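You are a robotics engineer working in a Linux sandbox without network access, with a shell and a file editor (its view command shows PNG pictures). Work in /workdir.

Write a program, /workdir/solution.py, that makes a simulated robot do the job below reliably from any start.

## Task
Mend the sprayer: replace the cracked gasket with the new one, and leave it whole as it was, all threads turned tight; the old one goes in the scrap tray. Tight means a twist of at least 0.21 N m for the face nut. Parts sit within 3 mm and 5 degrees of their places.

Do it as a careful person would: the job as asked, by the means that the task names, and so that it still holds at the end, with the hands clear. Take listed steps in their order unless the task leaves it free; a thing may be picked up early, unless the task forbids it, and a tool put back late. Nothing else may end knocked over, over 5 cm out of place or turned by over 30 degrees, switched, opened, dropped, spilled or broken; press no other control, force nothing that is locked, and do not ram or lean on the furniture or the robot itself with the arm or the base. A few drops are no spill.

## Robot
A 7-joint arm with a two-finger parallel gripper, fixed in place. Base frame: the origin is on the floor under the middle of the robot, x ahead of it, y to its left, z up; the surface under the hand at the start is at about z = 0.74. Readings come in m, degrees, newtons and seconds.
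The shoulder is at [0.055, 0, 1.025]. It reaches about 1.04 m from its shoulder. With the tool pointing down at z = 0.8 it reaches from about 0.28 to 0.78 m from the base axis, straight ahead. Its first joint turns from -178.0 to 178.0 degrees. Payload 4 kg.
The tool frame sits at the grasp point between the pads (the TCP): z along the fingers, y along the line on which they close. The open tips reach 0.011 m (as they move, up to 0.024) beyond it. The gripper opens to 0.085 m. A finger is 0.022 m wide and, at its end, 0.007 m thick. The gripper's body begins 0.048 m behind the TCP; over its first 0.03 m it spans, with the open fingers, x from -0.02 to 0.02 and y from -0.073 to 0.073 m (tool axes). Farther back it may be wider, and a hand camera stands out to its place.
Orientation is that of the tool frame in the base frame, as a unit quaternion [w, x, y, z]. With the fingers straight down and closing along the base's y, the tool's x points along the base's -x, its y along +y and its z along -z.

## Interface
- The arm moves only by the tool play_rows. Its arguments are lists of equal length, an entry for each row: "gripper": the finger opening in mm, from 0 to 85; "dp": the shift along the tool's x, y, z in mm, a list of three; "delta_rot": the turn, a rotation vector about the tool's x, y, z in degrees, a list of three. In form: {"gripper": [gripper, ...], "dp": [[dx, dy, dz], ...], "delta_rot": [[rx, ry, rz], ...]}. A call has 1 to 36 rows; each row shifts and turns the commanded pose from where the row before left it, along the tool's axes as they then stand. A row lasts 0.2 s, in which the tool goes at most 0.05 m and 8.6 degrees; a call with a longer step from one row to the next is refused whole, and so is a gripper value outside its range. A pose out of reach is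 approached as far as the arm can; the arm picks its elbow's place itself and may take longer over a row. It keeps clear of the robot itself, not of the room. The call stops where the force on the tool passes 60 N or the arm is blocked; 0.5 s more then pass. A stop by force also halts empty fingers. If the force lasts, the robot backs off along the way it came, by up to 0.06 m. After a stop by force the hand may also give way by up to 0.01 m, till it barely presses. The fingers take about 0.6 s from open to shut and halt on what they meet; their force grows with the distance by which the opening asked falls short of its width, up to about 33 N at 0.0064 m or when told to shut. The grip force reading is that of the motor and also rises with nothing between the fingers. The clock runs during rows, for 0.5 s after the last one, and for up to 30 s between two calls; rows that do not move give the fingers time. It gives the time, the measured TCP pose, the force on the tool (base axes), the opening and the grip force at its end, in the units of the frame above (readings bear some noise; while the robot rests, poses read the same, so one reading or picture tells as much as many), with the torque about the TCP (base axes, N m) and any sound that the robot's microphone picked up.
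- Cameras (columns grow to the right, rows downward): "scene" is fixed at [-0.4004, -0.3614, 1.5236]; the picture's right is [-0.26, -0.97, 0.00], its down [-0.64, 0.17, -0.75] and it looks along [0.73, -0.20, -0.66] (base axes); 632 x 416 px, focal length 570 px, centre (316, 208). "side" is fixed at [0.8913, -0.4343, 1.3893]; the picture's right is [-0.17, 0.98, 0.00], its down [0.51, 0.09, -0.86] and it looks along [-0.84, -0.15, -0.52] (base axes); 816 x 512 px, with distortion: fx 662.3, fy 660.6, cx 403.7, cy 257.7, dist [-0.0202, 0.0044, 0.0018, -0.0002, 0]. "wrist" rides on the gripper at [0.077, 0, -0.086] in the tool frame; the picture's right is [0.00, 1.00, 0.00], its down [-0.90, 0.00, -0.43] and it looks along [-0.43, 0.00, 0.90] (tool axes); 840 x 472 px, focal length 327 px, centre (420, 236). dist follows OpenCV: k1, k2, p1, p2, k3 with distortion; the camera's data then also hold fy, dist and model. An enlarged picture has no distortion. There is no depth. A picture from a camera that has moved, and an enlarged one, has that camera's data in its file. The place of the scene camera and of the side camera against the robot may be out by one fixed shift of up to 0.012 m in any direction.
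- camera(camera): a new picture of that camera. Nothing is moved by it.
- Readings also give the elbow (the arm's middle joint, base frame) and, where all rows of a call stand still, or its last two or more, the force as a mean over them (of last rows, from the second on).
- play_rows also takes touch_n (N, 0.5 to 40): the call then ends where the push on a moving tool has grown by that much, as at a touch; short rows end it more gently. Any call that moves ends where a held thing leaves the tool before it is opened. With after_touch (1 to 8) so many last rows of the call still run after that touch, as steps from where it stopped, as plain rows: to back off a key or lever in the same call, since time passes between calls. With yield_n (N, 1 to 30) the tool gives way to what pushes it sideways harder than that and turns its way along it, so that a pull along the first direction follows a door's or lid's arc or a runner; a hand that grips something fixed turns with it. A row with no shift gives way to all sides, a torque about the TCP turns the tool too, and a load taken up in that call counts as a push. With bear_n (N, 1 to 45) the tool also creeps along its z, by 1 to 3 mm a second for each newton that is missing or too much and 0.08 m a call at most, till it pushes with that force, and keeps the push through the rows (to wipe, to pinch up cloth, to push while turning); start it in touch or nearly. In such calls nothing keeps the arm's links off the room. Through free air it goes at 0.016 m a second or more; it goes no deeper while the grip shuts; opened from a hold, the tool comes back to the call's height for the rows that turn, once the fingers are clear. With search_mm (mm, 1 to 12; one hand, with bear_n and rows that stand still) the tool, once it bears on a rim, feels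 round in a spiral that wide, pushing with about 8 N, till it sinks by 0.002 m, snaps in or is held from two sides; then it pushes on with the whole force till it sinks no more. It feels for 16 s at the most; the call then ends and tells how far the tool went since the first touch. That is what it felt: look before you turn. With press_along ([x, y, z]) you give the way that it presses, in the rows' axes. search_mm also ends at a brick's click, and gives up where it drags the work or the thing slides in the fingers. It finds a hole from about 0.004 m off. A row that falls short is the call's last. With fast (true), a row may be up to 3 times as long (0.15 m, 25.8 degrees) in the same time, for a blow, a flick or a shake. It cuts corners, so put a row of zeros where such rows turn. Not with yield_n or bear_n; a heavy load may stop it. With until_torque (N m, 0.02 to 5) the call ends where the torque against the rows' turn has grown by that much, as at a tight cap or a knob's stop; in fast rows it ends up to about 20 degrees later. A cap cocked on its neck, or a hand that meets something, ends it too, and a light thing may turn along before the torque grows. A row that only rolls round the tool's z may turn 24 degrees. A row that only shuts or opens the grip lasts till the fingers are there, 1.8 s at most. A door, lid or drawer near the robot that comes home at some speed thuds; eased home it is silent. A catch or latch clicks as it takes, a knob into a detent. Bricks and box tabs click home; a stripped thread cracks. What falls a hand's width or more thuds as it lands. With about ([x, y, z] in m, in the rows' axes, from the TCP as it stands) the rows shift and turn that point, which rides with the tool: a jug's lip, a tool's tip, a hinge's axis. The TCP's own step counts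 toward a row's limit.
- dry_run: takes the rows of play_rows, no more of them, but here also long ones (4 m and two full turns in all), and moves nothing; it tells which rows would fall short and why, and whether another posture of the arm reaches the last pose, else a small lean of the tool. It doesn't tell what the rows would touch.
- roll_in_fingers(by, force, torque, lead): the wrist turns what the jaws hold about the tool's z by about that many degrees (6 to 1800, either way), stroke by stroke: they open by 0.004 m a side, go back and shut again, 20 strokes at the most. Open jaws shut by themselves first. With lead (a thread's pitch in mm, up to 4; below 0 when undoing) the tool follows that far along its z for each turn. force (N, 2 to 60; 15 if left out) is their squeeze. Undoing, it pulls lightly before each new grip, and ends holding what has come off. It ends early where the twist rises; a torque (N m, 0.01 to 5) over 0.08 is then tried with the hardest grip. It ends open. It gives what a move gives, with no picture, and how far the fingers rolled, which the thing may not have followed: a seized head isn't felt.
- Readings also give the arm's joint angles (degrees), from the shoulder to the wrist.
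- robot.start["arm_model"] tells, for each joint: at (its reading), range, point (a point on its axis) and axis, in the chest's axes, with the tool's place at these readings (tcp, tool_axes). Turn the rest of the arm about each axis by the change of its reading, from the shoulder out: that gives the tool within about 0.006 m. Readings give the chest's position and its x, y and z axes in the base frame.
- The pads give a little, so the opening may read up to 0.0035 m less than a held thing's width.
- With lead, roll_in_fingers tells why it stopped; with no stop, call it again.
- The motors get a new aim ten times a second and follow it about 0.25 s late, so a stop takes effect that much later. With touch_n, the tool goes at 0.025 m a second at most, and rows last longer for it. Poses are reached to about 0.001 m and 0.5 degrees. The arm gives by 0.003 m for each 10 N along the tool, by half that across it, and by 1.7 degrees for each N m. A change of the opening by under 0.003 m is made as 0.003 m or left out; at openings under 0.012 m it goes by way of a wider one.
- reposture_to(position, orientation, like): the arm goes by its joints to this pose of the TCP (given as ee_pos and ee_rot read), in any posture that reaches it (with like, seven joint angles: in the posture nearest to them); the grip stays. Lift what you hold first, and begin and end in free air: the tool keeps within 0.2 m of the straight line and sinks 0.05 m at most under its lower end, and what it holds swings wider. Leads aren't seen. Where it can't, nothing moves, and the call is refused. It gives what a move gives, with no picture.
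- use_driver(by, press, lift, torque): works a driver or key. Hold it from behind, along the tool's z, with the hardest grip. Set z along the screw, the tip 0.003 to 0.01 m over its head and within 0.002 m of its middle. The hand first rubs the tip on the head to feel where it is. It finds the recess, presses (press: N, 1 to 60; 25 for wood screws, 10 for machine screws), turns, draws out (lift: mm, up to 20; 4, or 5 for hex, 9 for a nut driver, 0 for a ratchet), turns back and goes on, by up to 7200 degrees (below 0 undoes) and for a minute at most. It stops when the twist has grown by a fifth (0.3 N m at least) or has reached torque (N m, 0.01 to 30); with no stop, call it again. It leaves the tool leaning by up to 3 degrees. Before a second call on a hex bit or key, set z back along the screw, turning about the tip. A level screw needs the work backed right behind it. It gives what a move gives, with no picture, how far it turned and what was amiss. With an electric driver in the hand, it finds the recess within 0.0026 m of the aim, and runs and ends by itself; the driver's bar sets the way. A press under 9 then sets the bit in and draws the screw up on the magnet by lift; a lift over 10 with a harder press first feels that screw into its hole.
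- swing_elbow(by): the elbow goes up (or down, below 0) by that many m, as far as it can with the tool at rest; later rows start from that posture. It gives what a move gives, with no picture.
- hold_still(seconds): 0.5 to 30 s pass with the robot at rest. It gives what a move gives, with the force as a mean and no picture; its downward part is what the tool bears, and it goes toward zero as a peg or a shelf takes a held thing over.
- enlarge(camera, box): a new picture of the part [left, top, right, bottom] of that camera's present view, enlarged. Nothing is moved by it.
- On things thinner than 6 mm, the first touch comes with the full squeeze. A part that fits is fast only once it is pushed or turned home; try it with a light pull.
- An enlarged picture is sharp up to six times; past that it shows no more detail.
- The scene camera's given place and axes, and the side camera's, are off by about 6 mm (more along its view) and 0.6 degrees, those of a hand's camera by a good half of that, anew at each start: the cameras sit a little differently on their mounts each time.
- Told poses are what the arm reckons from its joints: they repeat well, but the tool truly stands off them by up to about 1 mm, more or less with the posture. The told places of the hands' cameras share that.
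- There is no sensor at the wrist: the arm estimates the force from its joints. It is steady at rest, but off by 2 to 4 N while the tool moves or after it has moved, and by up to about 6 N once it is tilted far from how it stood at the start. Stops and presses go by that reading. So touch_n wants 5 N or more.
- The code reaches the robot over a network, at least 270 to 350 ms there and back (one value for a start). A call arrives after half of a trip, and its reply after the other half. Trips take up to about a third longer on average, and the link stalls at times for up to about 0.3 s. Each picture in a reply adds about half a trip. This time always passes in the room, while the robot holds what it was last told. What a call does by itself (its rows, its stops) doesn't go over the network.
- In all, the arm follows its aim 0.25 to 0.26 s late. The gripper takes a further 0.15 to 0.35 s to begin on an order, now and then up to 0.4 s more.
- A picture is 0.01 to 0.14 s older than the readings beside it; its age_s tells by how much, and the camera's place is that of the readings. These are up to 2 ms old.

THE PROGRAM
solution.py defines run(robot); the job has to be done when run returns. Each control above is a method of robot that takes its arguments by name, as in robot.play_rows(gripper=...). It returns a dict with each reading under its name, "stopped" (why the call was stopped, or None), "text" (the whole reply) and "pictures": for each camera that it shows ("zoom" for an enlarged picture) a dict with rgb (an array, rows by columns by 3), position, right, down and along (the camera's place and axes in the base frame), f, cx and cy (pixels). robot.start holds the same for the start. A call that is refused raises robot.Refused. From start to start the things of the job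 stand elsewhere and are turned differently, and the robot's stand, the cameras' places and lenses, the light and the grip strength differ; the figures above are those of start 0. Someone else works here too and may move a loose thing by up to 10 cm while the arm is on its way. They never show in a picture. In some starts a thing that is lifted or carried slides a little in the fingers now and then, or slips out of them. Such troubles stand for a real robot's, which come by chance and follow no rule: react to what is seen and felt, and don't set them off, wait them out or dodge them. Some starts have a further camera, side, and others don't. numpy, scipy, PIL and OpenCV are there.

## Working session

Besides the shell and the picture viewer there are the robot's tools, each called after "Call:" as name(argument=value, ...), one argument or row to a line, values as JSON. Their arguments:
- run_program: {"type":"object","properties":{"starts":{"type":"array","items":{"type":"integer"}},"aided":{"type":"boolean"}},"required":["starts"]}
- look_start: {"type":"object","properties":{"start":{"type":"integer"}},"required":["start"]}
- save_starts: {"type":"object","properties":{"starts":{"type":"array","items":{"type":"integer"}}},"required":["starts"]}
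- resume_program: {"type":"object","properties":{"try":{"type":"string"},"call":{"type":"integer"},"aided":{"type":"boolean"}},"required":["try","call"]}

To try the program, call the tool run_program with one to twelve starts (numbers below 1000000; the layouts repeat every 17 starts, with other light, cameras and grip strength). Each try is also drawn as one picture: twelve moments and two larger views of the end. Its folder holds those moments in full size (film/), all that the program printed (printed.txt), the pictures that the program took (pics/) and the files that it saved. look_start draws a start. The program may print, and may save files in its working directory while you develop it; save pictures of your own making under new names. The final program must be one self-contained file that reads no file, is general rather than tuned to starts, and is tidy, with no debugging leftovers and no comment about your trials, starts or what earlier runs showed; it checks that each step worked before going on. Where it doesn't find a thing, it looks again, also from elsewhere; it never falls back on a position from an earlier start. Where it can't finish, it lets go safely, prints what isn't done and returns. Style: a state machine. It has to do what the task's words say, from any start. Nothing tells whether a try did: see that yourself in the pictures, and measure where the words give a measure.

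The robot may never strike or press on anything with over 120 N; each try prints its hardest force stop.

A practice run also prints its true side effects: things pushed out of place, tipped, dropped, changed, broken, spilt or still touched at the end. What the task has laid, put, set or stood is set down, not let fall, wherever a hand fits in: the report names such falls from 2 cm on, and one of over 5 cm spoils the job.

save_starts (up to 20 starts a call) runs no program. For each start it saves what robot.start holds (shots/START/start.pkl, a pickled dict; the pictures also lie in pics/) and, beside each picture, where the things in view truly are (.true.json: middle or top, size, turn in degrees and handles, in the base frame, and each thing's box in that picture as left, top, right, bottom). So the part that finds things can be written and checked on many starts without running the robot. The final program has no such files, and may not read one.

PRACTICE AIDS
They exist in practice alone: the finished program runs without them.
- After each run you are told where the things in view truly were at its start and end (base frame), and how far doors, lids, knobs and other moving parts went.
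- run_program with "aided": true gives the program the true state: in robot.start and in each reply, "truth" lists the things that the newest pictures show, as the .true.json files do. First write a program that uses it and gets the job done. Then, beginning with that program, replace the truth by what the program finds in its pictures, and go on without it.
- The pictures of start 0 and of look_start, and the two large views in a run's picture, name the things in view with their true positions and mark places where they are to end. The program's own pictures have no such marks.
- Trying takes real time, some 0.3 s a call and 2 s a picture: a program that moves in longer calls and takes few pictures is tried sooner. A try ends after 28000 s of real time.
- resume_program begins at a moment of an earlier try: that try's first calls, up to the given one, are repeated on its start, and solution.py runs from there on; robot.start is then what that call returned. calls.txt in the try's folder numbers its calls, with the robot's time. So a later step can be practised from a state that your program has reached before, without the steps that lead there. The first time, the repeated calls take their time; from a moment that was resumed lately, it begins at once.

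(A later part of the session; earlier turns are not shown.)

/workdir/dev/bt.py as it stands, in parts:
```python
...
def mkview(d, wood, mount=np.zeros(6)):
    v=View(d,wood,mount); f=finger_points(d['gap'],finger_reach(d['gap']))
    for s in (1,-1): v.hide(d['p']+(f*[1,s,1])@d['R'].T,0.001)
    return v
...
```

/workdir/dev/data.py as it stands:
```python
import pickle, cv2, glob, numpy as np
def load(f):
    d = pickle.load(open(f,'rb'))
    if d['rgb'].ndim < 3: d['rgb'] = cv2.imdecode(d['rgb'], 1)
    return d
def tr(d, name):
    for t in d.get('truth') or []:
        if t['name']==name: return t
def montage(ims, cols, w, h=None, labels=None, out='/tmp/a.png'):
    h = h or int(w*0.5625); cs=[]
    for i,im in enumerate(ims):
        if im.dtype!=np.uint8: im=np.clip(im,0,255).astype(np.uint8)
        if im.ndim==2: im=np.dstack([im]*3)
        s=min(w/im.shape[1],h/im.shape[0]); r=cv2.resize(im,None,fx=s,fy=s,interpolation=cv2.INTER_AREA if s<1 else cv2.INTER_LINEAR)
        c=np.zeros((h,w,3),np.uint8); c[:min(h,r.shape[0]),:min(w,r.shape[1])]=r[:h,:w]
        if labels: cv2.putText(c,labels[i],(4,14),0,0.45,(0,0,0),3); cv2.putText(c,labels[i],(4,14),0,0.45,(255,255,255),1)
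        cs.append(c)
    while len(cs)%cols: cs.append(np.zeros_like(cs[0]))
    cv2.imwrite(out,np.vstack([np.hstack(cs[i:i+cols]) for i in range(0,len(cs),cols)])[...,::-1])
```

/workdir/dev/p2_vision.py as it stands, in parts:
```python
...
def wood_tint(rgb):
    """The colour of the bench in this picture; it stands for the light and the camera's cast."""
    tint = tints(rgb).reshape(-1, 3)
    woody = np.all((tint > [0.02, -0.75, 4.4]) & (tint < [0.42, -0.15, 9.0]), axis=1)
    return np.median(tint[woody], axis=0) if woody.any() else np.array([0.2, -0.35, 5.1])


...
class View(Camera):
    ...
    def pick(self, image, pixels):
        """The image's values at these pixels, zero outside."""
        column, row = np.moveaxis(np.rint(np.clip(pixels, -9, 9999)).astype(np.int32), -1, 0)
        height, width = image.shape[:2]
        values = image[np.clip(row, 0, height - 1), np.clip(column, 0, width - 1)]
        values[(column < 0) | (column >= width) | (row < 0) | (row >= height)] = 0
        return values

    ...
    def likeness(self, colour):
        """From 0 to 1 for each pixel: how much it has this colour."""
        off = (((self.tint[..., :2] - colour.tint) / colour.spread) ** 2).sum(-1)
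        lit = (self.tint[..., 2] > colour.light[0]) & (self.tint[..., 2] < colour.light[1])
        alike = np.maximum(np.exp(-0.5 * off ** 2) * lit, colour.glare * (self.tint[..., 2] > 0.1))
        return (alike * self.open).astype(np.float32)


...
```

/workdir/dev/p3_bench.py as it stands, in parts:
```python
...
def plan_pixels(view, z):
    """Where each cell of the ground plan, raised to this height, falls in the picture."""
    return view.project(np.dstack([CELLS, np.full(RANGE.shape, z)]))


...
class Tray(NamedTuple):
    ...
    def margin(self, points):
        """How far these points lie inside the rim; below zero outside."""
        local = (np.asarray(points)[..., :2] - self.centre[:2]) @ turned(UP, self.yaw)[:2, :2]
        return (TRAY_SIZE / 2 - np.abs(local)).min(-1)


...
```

View /tmp/a.png

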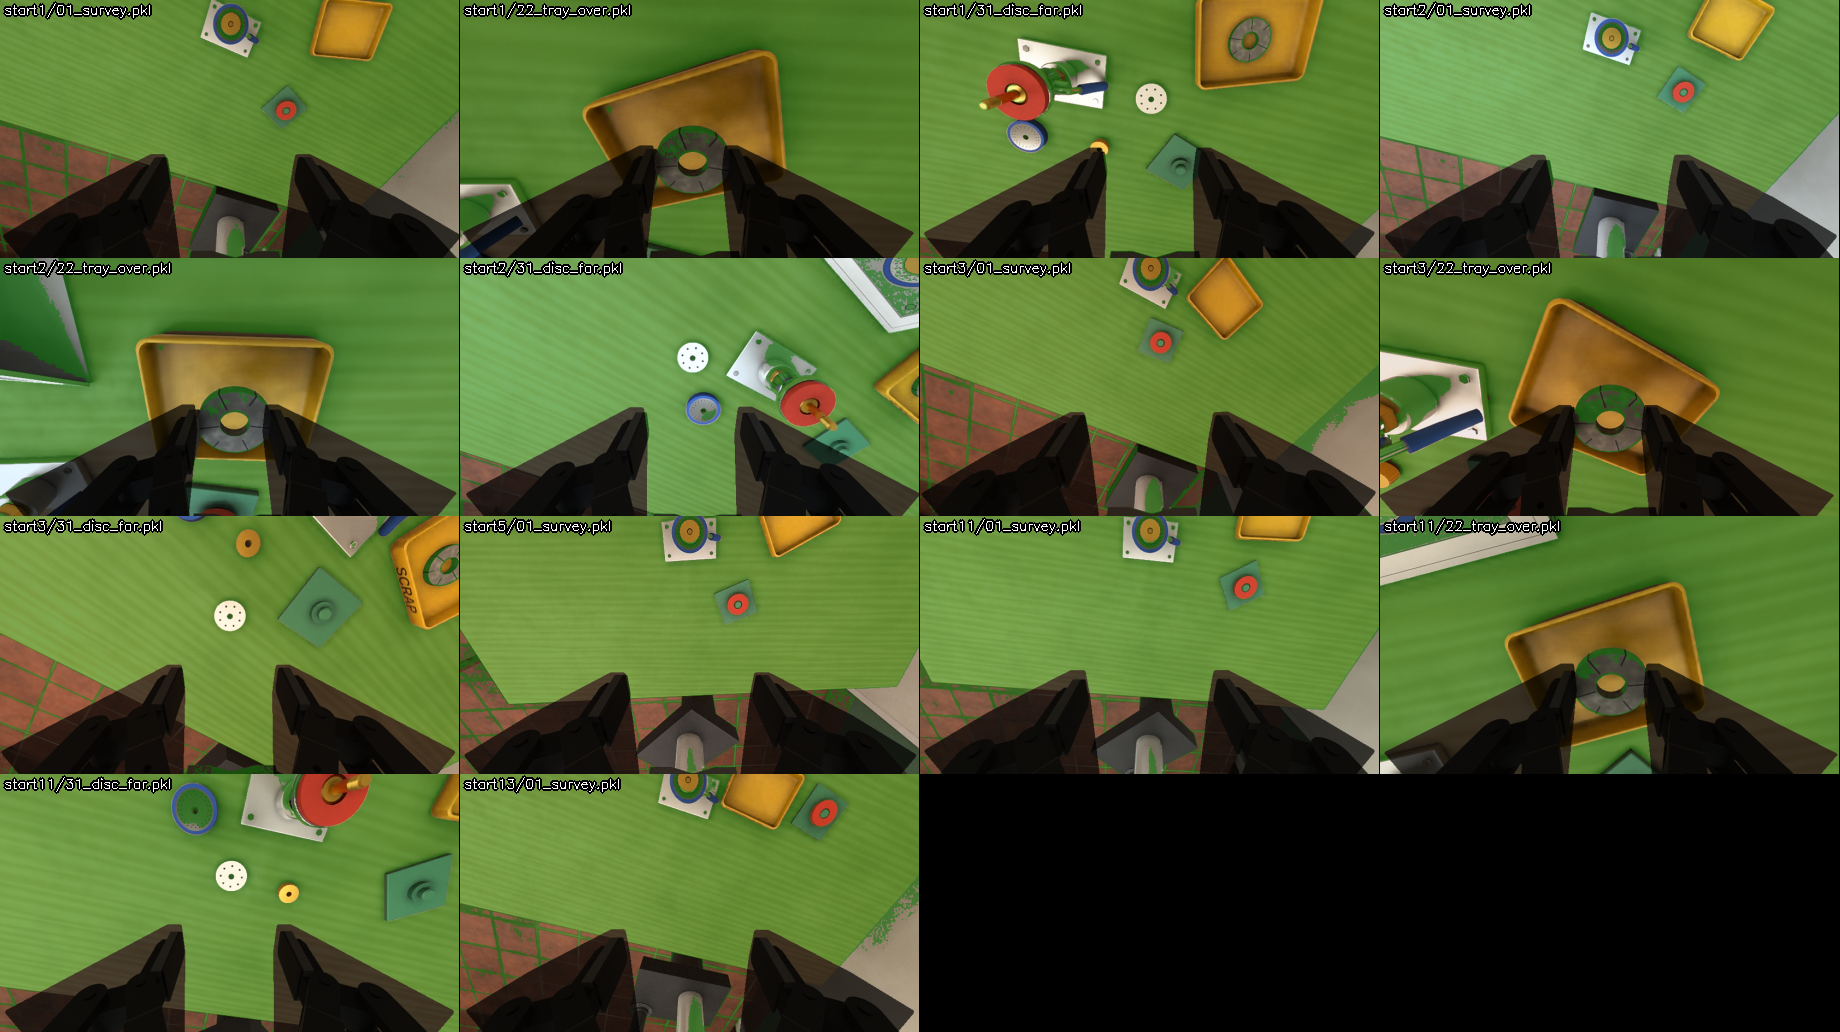

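```bash
cd /workdir/dev && cat > m4.py <<'E'
exec(open('bt.py').read().split("if __name__")[0])
ims=[]
for s,n in [(1,'22_tray_over'),(2,'22_tray_over'),(3,'22_tray_over'),(11,'22_tray_over'),(2,'01_survey'),(3,'43_nut_far')]:
    R=f'../runs/009_start{s}/'; wood=wood_tint(load(glob.glob(R+'*survey.pkl')[0])['rgb']); d=load(R+n+'.pkl'); v=mkview(d,wood)
    t=tr(d,'scrap') or tr(d,'scrap tray'); T=Tray(np.array(t.get('centre',t.get('top'))),t['yaw']); px=plan_pixels(v,0.759)
    m=(T.margin(CELLS)>0.004)&(v.pick(v.open,px)>0); print(s,np.percentile(v.pick(v.tint,px)[m],[5,15,30,50,80,95],axis=0).T.round(2).tolist())
    ims+=[v.likeness(YELLOW)*255, np.clip(-v.tint[...,1]*255,0,255)]
montage(ims,4,400)
E
python m4.py
```

```text
1 [[-0.13, -0.12, 0.06, 0.1, 0.15, 0.23], [-1.22, -0.96, -0.67, -0.47, 0.18, 0.22], [-1.4, -1.09, -0.93, -0.74, -0.47, -0.32]]
2 [[-0.13, -0.12, 0.04, 0.09, 0.14, 0.23], [-1.36, -0.85, -0.57, -0.43, 0.18, 0.21], [-1.46, -1.17, -0.95, -0.74, -0.5, -0.35]]
3 [[-0.11, -0.1, 0.07, 0.1, 0.16, 0.26], [-1.37, -0.96, -0.59, -0.44, 0.18, 0.21], [-1.39, -1.08, -0.81, -0.62, -0.42, -0.25]]
11 [[-0.13, -0.12, 0.07, 0.1, 0.13, 0.22], [-1.33, -0.95, -0.59, -0.43, 0.18, 0.22], [-1.5, -1.23, -0.93, -0.76, -0.59, -0.41]]
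2 [[0.09, 0.1, 0.1, 0.1, 0.12, 0.14], [-1.0, -0.92, -0.89, -0.84, -0.79, -0.73], [-0.78, -0.61, -0.49, -0.38, -0.33, -0.31]]
3 [[-0.24, -0.11, 0.0, 0.12, 0.15, 0.21], [-1.6, -1.31, -0.99, -0.89, 0.15, 0.59], [-0.91, -0.75, -0.58, -0.42, -0.3, -0.16]]
```

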